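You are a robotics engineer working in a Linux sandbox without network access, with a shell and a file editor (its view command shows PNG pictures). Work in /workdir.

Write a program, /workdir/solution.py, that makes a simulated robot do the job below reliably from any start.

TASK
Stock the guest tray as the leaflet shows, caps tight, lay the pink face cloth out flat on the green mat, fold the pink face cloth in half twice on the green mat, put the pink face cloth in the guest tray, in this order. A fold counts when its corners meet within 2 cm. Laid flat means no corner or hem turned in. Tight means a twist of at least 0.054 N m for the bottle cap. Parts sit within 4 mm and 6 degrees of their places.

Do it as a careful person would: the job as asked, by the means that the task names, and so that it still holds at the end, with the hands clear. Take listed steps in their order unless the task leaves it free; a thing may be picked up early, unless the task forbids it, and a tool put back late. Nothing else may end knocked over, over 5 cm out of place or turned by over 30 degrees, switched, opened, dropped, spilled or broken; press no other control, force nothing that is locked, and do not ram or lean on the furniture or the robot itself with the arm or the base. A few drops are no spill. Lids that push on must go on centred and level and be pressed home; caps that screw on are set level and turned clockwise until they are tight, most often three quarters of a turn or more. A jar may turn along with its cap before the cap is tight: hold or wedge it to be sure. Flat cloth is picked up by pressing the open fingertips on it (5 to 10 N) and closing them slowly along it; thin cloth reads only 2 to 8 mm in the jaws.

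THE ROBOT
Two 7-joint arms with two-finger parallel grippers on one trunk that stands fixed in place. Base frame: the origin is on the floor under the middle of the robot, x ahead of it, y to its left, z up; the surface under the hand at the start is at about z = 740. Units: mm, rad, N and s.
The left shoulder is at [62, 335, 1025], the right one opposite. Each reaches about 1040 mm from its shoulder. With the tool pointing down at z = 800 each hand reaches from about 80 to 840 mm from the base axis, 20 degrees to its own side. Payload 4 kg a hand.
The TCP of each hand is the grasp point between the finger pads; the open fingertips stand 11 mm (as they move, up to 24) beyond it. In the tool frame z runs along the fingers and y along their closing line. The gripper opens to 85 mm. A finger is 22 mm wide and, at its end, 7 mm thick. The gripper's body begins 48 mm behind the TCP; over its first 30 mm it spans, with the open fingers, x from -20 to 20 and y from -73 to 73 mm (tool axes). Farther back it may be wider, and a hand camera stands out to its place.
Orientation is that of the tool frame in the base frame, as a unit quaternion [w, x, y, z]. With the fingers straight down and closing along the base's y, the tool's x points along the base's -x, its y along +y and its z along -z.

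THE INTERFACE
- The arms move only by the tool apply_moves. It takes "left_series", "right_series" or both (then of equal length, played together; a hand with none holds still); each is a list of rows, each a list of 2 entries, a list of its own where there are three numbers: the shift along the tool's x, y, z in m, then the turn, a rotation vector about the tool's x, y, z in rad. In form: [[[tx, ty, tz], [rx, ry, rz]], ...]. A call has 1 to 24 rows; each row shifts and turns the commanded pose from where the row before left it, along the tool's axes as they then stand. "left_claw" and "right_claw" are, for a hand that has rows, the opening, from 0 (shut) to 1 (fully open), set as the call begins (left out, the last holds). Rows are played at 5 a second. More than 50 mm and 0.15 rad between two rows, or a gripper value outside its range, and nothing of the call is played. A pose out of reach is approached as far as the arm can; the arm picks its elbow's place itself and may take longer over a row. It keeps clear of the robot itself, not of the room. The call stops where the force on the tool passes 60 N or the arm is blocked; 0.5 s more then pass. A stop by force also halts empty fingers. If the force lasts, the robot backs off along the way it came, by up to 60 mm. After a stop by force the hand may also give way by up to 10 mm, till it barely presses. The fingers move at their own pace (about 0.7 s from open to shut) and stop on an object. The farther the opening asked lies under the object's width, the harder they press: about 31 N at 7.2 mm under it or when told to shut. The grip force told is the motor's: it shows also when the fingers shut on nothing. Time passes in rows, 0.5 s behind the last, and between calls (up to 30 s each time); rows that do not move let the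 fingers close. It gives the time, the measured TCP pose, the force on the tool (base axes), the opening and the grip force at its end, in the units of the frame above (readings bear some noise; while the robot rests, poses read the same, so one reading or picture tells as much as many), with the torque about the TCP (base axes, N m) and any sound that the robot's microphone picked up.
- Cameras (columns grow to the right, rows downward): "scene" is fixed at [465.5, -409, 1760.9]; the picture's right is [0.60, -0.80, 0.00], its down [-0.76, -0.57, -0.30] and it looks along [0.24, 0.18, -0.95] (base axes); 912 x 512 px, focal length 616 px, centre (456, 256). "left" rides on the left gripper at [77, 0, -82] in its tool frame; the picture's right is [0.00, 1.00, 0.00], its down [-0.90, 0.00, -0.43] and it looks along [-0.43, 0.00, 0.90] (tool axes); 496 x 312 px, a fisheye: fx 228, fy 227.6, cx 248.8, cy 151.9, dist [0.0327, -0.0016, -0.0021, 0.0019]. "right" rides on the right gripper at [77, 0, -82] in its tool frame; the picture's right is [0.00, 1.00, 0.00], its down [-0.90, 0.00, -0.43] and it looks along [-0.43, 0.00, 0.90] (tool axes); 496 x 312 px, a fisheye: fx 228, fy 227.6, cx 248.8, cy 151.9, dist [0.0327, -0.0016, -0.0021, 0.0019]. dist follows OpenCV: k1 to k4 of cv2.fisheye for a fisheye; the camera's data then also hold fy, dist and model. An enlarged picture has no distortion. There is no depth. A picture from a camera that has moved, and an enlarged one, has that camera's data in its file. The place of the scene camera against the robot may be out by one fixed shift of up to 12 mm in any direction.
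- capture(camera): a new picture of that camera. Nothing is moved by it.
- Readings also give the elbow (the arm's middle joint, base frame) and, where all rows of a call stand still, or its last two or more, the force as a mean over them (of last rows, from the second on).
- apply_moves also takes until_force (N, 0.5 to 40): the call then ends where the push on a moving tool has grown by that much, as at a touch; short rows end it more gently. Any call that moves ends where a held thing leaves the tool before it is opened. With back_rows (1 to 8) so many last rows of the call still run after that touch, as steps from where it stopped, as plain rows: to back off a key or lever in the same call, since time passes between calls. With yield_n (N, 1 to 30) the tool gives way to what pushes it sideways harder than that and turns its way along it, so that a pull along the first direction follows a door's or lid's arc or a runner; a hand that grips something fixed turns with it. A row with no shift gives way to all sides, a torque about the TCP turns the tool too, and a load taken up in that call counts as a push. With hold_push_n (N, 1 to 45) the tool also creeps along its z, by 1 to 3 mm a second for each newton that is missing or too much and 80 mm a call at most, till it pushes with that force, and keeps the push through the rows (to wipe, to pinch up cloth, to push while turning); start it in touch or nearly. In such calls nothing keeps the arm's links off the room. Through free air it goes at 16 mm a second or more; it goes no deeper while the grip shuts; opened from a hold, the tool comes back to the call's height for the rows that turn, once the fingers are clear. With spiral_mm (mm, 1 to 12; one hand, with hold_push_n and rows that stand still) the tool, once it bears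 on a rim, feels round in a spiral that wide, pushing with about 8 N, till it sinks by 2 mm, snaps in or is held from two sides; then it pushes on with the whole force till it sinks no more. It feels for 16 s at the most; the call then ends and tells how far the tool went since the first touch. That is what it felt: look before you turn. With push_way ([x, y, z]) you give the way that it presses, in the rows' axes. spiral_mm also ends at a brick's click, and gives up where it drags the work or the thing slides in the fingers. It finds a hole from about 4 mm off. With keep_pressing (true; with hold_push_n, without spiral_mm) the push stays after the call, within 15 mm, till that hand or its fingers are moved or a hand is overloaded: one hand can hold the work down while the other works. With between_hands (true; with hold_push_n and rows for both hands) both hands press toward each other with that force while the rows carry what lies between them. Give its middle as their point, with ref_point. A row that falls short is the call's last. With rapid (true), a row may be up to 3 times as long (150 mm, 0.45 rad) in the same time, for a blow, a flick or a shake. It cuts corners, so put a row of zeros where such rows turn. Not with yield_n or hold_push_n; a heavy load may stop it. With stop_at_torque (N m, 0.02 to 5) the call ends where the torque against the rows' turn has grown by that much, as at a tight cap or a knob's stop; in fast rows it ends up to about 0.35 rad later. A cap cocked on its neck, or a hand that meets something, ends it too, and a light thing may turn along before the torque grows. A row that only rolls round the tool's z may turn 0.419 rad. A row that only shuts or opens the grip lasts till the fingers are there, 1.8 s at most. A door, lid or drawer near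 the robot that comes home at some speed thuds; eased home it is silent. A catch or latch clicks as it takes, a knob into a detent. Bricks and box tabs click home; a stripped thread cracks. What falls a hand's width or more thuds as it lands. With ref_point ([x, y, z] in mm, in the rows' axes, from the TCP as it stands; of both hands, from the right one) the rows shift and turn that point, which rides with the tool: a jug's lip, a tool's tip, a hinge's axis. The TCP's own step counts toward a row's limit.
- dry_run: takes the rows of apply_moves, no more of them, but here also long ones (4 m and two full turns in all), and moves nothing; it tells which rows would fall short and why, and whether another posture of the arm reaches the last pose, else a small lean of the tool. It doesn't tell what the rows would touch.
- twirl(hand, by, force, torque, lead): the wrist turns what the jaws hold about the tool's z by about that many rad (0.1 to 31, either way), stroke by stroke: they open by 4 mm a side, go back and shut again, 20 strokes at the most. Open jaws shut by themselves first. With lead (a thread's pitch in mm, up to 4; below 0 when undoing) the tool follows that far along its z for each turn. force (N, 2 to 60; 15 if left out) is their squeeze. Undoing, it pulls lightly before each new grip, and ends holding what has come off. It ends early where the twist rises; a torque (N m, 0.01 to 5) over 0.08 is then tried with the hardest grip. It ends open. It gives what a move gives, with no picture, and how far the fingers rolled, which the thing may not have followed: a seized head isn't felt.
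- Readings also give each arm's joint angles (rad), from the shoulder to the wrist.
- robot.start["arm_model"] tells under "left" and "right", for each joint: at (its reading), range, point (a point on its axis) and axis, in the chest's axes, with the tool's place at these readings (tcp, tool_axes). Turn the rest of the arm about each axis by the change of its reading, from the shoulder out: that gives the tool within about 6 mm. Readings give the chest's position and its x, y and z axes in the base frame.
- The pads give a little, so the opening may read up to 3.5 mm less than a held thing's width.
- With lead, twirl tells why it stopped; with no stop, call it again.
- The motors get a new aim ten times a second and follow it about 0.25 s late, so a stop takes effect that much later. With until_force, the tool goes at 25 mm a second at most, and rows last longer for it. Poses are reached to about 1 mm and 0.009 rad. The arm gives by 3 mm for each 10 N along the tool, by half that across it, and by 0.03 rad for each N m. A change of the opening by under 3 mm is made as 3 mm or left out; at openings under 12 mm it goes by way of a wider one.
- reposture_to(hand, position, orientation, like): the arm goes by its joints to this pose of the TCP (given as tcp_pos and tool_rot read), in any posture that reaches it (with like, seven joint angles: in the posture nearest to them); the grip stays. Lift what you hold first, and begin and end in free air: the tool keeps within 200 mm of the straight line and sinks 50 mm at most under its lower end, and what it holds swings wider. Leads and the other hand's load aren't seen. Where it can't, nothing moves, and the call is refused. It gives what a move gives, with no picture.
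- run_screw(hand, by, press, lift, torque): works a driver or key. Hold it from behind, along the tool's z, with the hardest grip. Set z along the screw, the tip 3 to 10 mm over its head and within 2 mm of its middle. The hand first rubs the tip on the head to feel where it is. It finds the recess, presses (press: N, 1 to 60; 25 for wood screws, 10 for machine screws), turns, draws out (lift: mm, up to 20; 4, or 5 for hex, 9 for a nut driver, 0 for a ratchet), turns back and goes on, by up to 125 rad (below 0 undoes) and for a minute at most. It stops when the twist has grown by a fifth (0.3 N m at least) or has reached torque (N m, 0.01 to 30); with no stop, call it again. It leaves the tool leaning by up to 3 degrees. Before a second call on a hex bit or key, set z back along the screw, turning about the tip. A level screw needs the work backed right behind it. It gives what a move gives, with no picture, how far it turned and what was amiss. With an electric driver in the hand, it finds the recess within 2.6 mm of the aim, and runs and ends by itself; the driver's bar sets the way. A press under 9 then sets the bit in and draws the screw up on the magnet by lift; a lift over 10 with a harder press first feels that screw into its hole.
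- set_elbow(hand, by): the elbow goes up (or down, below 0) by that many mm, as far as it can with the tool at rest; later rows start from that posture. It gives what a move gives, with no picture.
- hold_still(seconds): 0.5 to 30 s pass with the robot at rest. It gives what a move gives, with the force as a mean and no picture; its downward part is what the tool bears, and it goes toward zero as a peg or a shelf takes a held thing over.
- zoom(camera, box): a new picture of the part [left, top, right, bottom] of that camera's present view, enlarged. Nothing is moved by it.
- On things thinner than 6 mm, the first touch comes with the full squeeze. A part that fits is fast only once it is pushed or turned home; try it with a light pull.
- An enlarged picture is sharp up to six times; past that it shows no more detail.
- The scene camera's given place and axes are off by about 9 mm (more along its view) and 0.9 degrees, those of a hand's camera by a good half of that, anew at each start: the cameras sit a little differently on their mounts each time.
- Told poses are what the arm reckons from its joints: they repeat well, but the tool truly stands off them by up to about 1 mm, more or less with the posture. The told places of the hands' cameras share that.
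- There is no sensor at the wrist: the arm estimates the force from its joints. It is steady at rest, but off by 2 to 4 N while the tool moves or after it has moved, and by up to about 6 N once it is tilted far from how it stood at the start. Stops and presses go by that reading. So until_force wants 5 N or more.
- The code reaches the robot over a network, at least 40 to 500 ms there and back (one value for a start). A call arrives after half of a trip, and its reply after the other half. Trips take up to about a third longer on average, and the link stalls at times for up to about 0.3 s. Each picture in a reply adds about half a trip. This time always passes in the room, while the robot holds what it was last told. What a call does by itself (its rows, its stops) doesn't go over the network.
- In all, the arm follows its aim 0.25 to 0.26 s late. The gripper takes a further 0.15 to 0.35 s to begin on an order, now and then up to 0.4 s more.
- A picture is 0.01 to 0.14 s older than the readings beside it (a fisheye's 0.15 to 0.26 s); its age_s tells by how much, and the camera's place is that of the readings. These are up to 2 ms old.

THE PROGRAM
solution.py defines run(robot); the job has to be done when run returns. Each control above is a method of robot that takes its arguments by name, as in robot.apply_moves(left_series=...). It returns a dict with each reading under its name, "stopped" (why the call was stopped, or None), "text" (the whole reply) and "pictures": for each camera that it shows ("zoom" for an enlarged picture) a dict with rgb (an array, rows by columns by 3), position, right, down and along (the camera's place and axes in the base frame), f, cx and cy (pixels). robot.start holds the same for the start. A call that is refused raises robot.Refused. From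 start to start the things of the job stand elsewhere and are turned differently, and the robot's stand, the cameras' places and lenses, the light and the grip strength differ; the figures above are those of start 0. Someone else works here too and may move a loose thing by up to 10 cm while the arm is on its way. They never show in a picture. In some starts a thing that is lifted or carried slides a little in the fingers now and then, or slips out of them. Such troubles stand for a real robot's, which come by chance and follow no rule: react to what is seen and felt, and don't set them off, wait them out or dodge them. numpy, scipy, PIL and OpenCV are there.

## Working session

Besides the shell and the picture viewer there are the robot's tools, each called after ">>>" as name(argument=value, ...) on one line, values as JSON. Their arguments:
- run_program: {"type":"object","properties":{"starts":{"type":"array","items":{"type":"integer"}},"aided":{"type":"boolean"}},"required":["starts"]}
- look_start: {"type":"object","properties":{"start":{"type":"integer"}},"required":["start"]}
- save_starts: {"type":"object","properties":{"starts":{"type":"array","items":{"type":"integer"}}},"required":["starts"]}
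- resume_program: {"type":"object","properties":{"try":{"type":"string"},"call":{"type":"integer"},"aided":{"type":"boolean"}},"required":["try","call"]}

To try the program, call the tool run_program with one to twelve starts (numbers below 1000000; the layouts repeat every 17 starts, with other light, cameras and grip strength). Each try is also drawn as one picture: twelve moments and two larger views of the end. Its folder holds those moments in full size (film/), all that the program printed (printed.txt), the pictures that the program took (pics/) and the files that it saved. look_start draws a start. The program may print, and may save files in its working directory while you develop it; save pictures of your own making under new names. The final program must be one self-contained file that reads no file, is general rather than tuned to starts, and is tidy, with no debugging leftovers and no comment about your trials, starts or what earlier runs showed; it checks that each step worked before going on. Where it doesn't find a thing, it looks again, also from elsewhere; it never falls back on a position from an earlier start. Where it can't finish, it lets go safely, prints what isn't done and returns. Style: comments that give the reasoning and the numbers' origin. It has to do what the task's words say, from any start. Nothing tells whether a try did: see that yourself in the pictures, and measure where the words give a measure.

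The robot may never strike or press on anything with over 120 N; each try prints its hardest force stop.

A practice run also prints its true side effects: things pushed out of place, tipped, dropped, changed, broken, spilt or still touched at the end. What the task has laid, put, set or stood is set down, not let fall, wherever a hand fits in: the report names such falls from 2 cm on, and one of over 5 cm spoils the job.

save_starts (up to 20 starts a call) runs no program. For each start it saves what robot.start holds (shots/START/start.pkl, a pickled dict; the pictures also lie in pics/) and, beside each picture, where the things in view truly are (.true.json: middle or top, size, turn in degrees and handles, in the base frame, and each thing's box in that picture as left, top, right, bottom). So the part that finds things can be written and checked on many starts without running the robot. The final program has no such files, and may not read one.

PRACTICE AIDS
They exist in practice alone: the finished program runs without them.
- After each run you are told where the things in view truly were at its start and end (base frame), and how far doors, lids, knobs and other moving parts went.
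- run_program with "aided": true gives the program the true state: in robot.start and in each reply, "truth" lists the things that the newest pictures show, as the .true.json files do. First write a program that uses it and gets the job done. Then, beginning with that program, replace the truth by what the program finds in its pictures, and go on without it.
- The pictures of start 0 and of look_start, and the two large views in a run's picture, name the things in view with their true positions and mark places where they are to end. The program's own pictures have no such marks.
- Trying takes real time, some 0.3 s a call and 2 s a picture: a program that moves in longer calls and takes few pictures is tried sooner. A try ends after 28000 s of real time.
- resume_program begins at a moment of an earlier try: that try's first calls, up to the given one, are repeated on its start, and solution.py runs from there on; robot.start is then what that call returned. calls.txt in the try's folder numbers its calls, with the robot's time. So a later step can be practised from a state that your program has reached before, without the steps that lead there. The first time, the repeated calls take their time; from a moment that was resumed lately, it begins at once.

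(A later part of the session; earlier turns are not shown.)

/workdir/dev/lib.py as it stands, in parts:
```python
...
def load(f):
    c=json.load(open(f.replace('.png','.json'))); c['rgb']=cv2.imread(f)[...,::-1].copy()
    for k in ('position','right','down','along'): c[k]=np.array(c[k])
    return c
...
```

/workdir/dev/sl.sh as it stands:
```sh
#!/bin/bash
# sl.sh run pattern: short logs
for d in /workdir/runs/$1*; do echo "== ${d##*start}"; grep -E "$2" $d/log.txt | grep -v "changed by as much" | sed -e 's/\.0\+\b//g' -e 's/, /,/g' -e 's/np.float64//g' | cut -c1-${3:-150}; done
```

View /tmp/a.png

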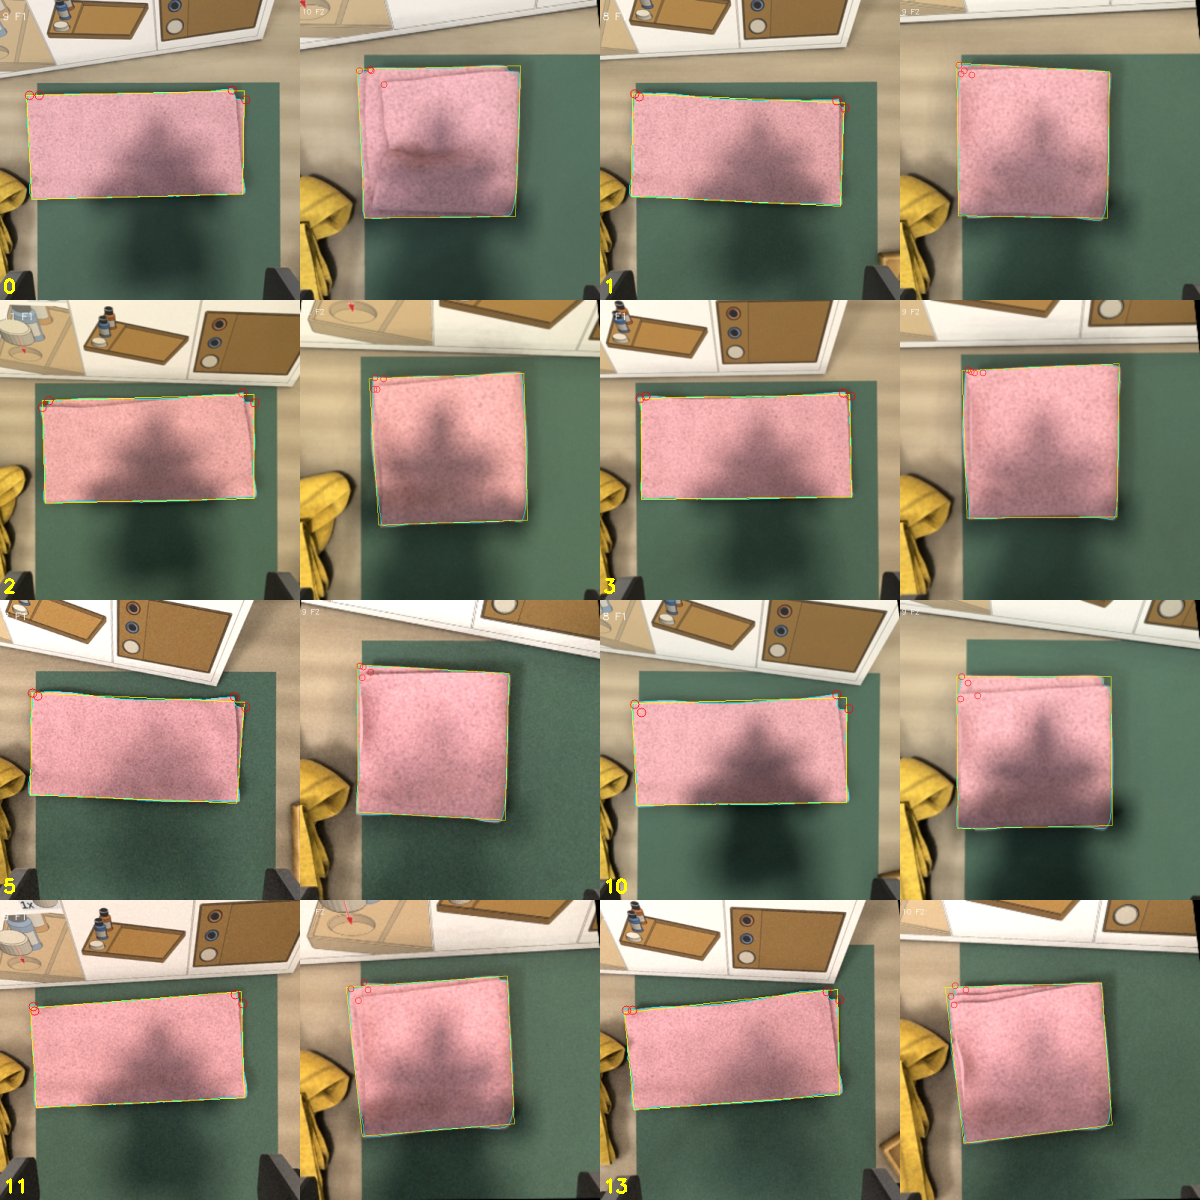

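```bash
cd /workdir; for d in runs/024* runs/025* runs/028* ; do echo $d $(tail -1 $d/trace.txt | cut -c1-16) $(tail -1 $d/calls.txt); done; bash dev/sl.sh 029 '^X' 150 | head -60; tail -22 runs/029_start6/trace.txt | cut -c1-260
```

```text
runs/024_start100 [460/338.5] appl 253 338.6 s zoom
runs/024_start101 [356/239.3] appl 176 239.5 s zoom
runs/024_start102 [264/176.1] appl 129 176.2 s zoom
runs/024_start103 [399/305.1] appl 173 305.5 s zoom
runs/024_start104 [249/180.2] appl 108 180.5 s zoom
runs/024_start105 [911/659.9] appl 512 659.9 s apply_moves
runs/024_start106 [299/205.5] appl 130 205.8 s zoom
runs/024_start107 [716/554.5] appl 359 554.5 s apply_moves
runs/024_start109 [360/249.1] appl 193 249.2 s zoom
runs/024_start111 [354/233.0] appl 165 233.1 s zoom
runs/024_start112 [289/203.2] appl 139 203.4 s zoom
runs/024_start113 [469/338.8] appl 221 338.9 s zoom
runs/025_start100 [939/509.3] appl 347 509.3 s apply_moves
runs/025_start102 [930/495.9] appl 341 495.9 s apply_moves
runs/025_start103 [1222/649.6] app 348 649.6 s apply_moves
runs/025_start104 [326/184.8] appl 108 185.2 s zoom
runs/025_start113 [1064/577.9] app 364 577.9 s apply_moves
runs/028_start0 [611/225.5] appl 111 225.6 s zoom
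runs/028_start1 [533/190.6] appl 97 190.8 s zoom
runs/028_start10 [522/180.7] appl 93 180.8 s zoom
runs/028_start11 [659/211.1] appl 103 211.2 s zoom
runs/028_start13 [758/243.4] appl 113 243.5 s zoom
runs/028_start2 [988/319.8] appl 152 319.8 s zoom
runs/028_start3 [534/183.4] appl 91 183.6 s zoom
runs/028_start5 [617/202.4] appl 92 202.7 s zoom
== 4
X var 38 5 4 15 [275.7,276.9,274.7,276]
X pinch far L [-11,2] R [-8,-1] | held-tip L [-7,22] 0 R [-12,-21] -1 4.80 4.80
X mid far L [-11,2] R [-8,-1] | held-tip L [-4,22] 0 R [-11,-19] -6 4.40 4.80
X end far L [-5,0] R [-8,-2] | held-tip L [-4,22] 0 R [-13,-19] -3 4.40 4.80
X free far L [-6,0] R [-8,-3] | held-tip L [27,19] 0 R [27,-30] 5 30.30 30
X err L [2,-3] R [5,2]
X var 30 -4 0 15 [273.2,275.7,275.8,279.5]
X pinch far L [-2,0] R [-7,-3] | held-tip L [-13,19] -4 R [-3,-28] 0 5.20 4.10
X mid far L [-2,0] R [-7,-3] | held-tip L [-8,23] -11 R [-1,-28] -1 4.40 3.70
X end far L [1,-1] R [-6,-3] | held-tip L [-11,20] -3 R [-2,-28] -1 4.40 3.70
X free far L [0,-1] R [-7,-3] | held-tip L [28,22] 0 R [33,-27] -2 30.30 29.60
X err L [-1,3] R [6,5]
== 6
== 7
X var 30 -4 0 15 [271.3,274,268.3,275.1]
X pinch far L [-12,4] R [0,0] | held-tip L [-4,28] -3 R [-10,-23] -2 4.10 4.40
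X mid far L [-12,4] R [0,0] | held-tip L [-4,27] -8 R [-8,-25] -5 3.60 4.40
X end far L [-8,3] R [0,0] | held-tip L [-5,26] -7 R [-10,-22] -3 3.60 4.40
X free far L [-15,5] R [2,2] | held-tip L [33,30] -7 R [33,-22] 0 29.60 30.40
X err L [15,-0] R [-2,3]
== 8
X var 38 5 4 15 [276.8,275.7,276,276.6]
X pinch far L [-12,1] R [-7,-4] | held-tip L [-4,21] 0 R [-10,-20] -2 4.50 3.90
X mid far L [-11,1] R [-7,-4] | held-tip L [-3,21] -1 R [-11,-20] -6 3.90 3.90
X end far L [-5,0] R [-7,-4] | held-tip L [-4,21] 0 R [-10,-19] -4 3.90 3.90
X free far L [-4,0] R [-5,-4] | held-tip L [28,24] -2 R [28,-27] 2 30 30
X err L [3,4] R [6,7]
X var 30 -4 0 15 [277.3,276.6,275.9,278.6]
X pinch far L [-2,-2] R [-12,-5] | held-tip L [-7,27] -3 R [-6,-26] -2 4.50 4.50
X mid far L [-2,-2] R [-12,-5] | held-tip L [-8,27] -5 R [-2,-25] -4 4.50 3.90
X end far L [-1,-1] R [-5,-2] | held-tip L [-10,26] -4 R [-3,-25] -4 4.50 3.90
X free far L [-2,-3] R [-4,-4] | held-tip L [27,23] 2 R [52,-23] -9 30.30 30
X err L [-2,1] R [22,7]
[41/34.6] apply r [455.4, -338.1, 1039.9, -1.5, 0.2, -0.2] F [-0.4, -0.8, 0.2] Tz -0.19 w 85.1 0.0 E [179, -188, 1403]  
[42/35.5] apply r [455.5, -338.6, 1039.4, -1.4, 0.2, -0.2] F [0.1, -1.2, 0.7] Tz -0.18 w 85.1 0.1 E [180, -188, 1403]  
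[47/38.4] apply r [620.3, -140.4, 1078.6, 18.9, 33.9, 11.5] F [-1.1, -1.0, 2.3] Tz -0.14 w 85.1 0.0 E [129, -173, 1409]  
[48/39.3] apply r [620.2, -140.2, 1079.0, 18.9, 34.0, 11.7] F [-0.9, -0.7, 2.3] Tz -0.18 w 85.1 0.0 E [128, -173, 1410]  
[51/42.3] apply r [454.6, -338.9, 919.3, -1.3, -0.1, 0.1] F [0.0, 0.0, 1.0] Tz -0.27 w 85.1 0.1 E [224, -166, 1376]  
[52/43.1] apply r [454.8, -338.6, 919.4, -1.3, -0.2, 0.0] F [-0.4, 0.0, 0.9] Tz -0.26 w 85.1 0.0 E [224, -165, 1376]  
[58/47.7] apply r [506.7, -264.1, 777.8, -41.2, -0.1, 0.0] F [-0.4, 1.1, 2.0] Tz -0.11 w 23.9 0.0 E [302, -81, 1263]  
[60/50.0] apply r [507.3, -263.6, 748.2, -41.1, -0.1, 0.0] F [-1.1, -0.9, 2.1] Tz -0.12 w 23.9 0.1 E [315, -78, 1245] {'until_force': 8} 
[62/51.5] apply r [507.3, -263.4, 748.1, -41.2, -0.1, 0.0] F [-0.4, -0.3, 2.2] Tz -0.2 w 4.9 31.3 E [315, -77, 1245]  
[65/53.8] apply r [467.5, -303.4, 748.0, -41.1, -0.1, 0.0] F [1.6, 1.0, 1.5] Tz -0.17 w 4.9 31.4 E [317, -99, 1266]  
[67/55.1] apply r [467.5, -303.4, 747.9, -41.1, -0.1, 0.0] F [0.8, 0.1, 1.1] Tz -0.18 w 23.9 0.1 E [317, -98, 1265]  
[68/57.0] apply r [466.9, -303.7, 869.3, -41.2, 0.0, -0.0] F [-0.4, -0.3, 0.2] Tz -0.25 w 23.9 0.0 E [255, -105, 1323]  
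[69/59.1] apply r [414.1, -377.9, 919.3, -7.7, 0.2, 0.1] F [-0.4, -0.5, 1.0] Tz -0.15 w 85.1 0.1 E [208, -182, 1390]  
[71/60.0] apply r [414.0, -377.9, 919.1, -7.8, 0.1, -0.0] F [-0.5, -0.3, 1.1] Tz -0.15 w 85.1 0.0 E [209, -182, 1390]  
[75/62.8] apply l [329.9, 289.1, 970.5, -8.4, -0.0, -0.3] F [0.2, -1.9, -0.6] Tz 0.1 w 85.1 0.0 E [53, 339, 1445]  
[78/65.7] apply r [743.9, -407.0, 1095.7, 0.3, 16.6, 0.2] F [-1.1, -0.8, 1.3] Tz -0.09 w 85.1 0.1 E [387, -289, 1287]  
[79/66.6] apply r [744.1, -407.0, 1096.2, 0.3, 16.8, 0.2] F [-1.4, -0.8, 1.3] Tz -0.09 w 85.1 0.1 E [386, -289, 1288]  
[83/70.2] apply r [779.5, -477.2, 966.7, 65.5, 13.0, -8.1] F [-1.0, -0.8, 2.3] Tz -0.15 w 39.9 0.0 E [439, -286, 1203]  
[84/71.3] apply r [785.5, -488.8, 943.2, 77.5, 12.1, -9.6] F [-1.1, 0.9, 1.7] Tz -0.24 w 39.9 0.2 E [452, -289, 1172]  ['right hand out of reach, approached as far as the arm can: row 2 (row 2: joint 1 at its end (1 is at the shoulder); short by 10.0 mm and 0.
[85/72.3] set_e r [785.6, -488.7, 943.4, 77.5, 12.2, -9.7] F [-1.3, 1.1, 1.5] Tz -0.23 w 39.9 0.1 E [452, -288, 1172] {'by': 150} ['right hand out of reach, approached as far as the arm can: row 1']
[86/73.4] apply r [788.6, -493.3, 932.3, 83.3, 12.2, -10.1] F [-1.0, 1.2, 1.7] Tz -0.16 w 39.9 0.1 E [455, -289, 1165]  ['right hand out of reach, approached as far as the arm can: row 2 (row 2: joint 1 at its end (1 is at the shoulder); short by 7.0 mm and 0.
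[87/74.4] set_e r [788.5, -493.4, 932.4, 83.3, 12.2, -10.1] F [-1.0, 1.2, 1.7] Tz -0.17 w 39.9 0.0 E [455, -288, 1165] {'by': 150} ['right hand out of reach, approached as far as the arm can: row 1']
```

```bash
cd /workdir; python3 - <<'P'
import pickle,glob,numpy as np
for f in sorted(glob.glob('shots/*/start.pkl'),key=lambda s:int(s.split('/')[1])):
    s=pickle.load(open(f,'rb'))
    print(f.split('/')[1], np.round(s['right_tcp_pos']), np.round(s['right_joint angles'],1), np.round(s['right_elbow']), '|', np.round(s['left_tcp_pos']),np.round(s['left_joint angles'],1))
for h in ('left','right'):
    print([ (np.round(j['range'],2).tolist(), np.round(j['axis'],2).tolist()) for j in s['arm_model'][h]['joints']] if 'joints' in s['arm_model'][h] else s['arm_model'][h])
P
grep -l "joint . at its end" runs/*/trace.txt; grep -h -o "joint . at its end" runs/*/trace.txt | sort | uniq -c
```

```text
0 [ 433. -452.  985.] [ 0.4  0.4  1.   1.8 -0.3  1.2 -2.5] [ 205. -275. 1416.] | [459.  24. 983.] [ 0.5  0.5 -0.3  1.4  0.1  1.3  2.4]
1 [ 274. -370. 1060.] [-1.5 -0.4 -0.8  2.  -0.3  1.4 -2.4] [  35. -170. 1413.] | [ 539.  -72. 1045.] [ 0.7  0.8  0.1  0.6 -0.1  1.7  2.5]
2 [ 362. -491. 1055.] [-0.   0.1  0.5  1.7 -0.   1.3 -2.6] [  99. -338. 1444.] | [ 376.   -2. 1084.] [ 0.8  0.4  0.   1.3 -0.   1.5  2.3]
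3 [ 370. -519. 1072.] [-0.1  0.1  0.6  1.6 -0.1  1.4 -2.5] [ 119. -340. 1441.] | [ 376.  -20. 1018.] [ 0.8  0.4 -0.1  1.4  0.1  1.3  2.3]
4 [ 267. -374. 1064.] [-1.5 -0.4 -0.8  2.  -0.3  1.5 -2.4] [  33. -167. 1412.] | [ 453.  -80. 1074.] [ 0.9  0.6  0.2  0.9 -0.1  1.6  2.4]
5 [ 437. -561. 1087.] [-0.1  0.3  0.6  1.4 -0.2  1.5 -2.4] [ 198. -357. 1421.] | [536. -89. 993.] [ 0.7  0.9  0.1  0.7 -0.1  1.6  2.4]
6 [ 278. -366. 1076.] [-1.7 -0.5 -0.9  1.9 -0.4  1.6 -2.2] [  79. -122. 1390.] | [ 543.  -31. 1061.] [ 0.6  0.8 -0.2  0.7  0.1  1.7  2.4]
7 [ 326. -504. 1016.] [-0.3  0.1  0.4  1.9 -0.   1.2 -2.5] [  85. -342. 1445.] | [ 451.  -86. 1036.] [ 0.9  0.7  0.2  1.  -0.1  1.5  2.4]
8 [ 374. -503. 1024.] [-0.   0.2  0.6  1.8 -0.1  1.2 -2.5] [ 129. -337. 1440.] | [ 376.  -21. 1000.] [ 0.8  0.4 -0.1  1.5  0.1  1.3  2.3]
9 [ 476. -472. 1087.] [ 0.3  0.4  0.9  1.4 -0.3  1.5 -2.5] [ 218. -294. 1413.] | [537. -83. 994.] [ 0.6  0.9 -0.3  0.7  0.2  1.6  2.3]
10 [ 385. -495.  987.] [ 0.   0.2  0.6  1.8 -0.1  1.1 -2.5] [ 154. -333. 1435.] | [373. -52. 992.] [ 0.8  0.5 -0.1  1.4  0.   1.3  2.2]
11 [ 520. -543.  991.] [ 0.   0.6  0.8  1.4 -0.4  1.4 -2.4] [ 299. -331. 1371.] | [ 376.   -3. 1013.] [ 0.6  0.4 -0.3  1.5  0.1  1.3  2.2]
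12 [ 255. -382. 1055.] [-1.4 -0.4 -0.7  2.  -0.3  1.4 -2.4] [  32. -166. 1411.] | [ 375.  -32. 1084.] [ 0.8  0.4 -0.   1.2  0.   1.5  2.3]
13 [ 416. -494. 1087.] [ 0.1  0.2  0.7  1.5 -0.1  1.4 -2.5] [ 154. -324. 1435.] | [377.  -9. 997.] [ 0.8  0.4 -0.1  1.5  0.   1.2  2.3]
14 [ 266. -375. 1087.] [-1.4 -0.4 -0.7  1.9 -0.3  1.5 -2.4] [  32. -165. 1411.] | [ 453.  -79. 1051.] [ 0.9  0.6  0.2  0.9 -0.1  1.6  2.4]
15 [ 398. -552.  993.] [-0.2  0.3  0.5  1.7 -0.1  1.2 -2.4] [ 180. -363. 1427.] | [ 452.  -84. 1087.] [ 0.8  0.7  0.1  0.8 -0.1  1.7  2.4]
16 [ 441. -480. 1087.] [ 0.2  0.3  0.8  1.5 -0.2  1.5 -2.5] [ 179. -309. 1428.] | [375. -33. 992.] [ 0.7  0.5 -0.3  1.4  0.1  1.2  2.2]
{'at': [0.65293, 0.47403, -0.31329, 1.44182, 0.14923, 1.25, 2.15967], 'range': [[-3.05433, 3.05433], [-2.19911, 2.19911], [-3.05433, 3.05433], [0.03491, 2.53073], [-3.05433, 3.05433], [-2.04204, 2.04204], [-3.05433, 3.05433]], 'point': [[60.0, 330.0, -128.4], [63.3, 334.3, 0.0], [143.4, 281.0, 187.2], [214.6, 218.9, 375.3], [319.5, 50.8, 310.3], [375.3, -32.8, 276.8], [375.1, -32.7, 109.3]], 'axis': [[0.0, 0.0, -1.0], [0.6075, 0.7943, 0.0], [0.3625, -0.2773, 0.8898], [0.7957, 0.5891, -0.1406], [0.5278, -0.7884, -0.3162], [0.8311, 0.5562, 0.0004], [-0.0002, 0.0009, -1.0]], 'slides': [False, False, False, False, False, False, False], 'tcp': [375.1, -32.6, -32.7], 'tool_axes': [[-1.0, -0.0009, 0.0002], [-0.0009, 1.0, 0.0009], [-0.0002, 0.0009, -1.0]]}
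{'at': [0.23457, 0.2789, 0.8313, 1.47882, -0.20577, 1.4748, -2.54504], 'range': [[-3.05433, 3.05433], [-2.19911, 2.19911], [-3.05433, 3.05433], [0.03491, 2.53073], [-3.05433, 3.05433], [-2.04204, 2.04204], [-3.05433, 3.05433]], 'point': [[60.0, -330.0, -128.4], [61.3, -335.2, 0.0], [119.1, -328.0, 202.3], [178.8, -309.3, 403.2], [353.7, -420.7, 381.8], [441.0, -479.8, 371.6], [441.1, -479.6, 204.2]], 'axis': [[0.0, 0.0, 1.0], [-0.2325, 0.9726, 0.0], [-0.2677, -0.064, -0.9614], [0.5342, 0.8206, -0.2034], [-0.8231, 0.5597, 0.0963], [0.5623, 0.8269, 0.0001], [0.0004, -0.0004, 1.0]], 'slides': [False, False, False, False, False, False, False], 'tcp': [441.0, -479.6, 62.1], 'tool_axes': [[-1.0, 0.0006, 0.0004], [0.0006, 1.0, 0.0004], [-0.0004, 0.0004, -1.0]]}
runs/024_start101/trace.txt
runs/024_start103/trace.txt
runs/024_start106/trace.txt
runs/029_start6/trace.txt
      2 joint 1 at its end
      3 joint 7 at its end
```

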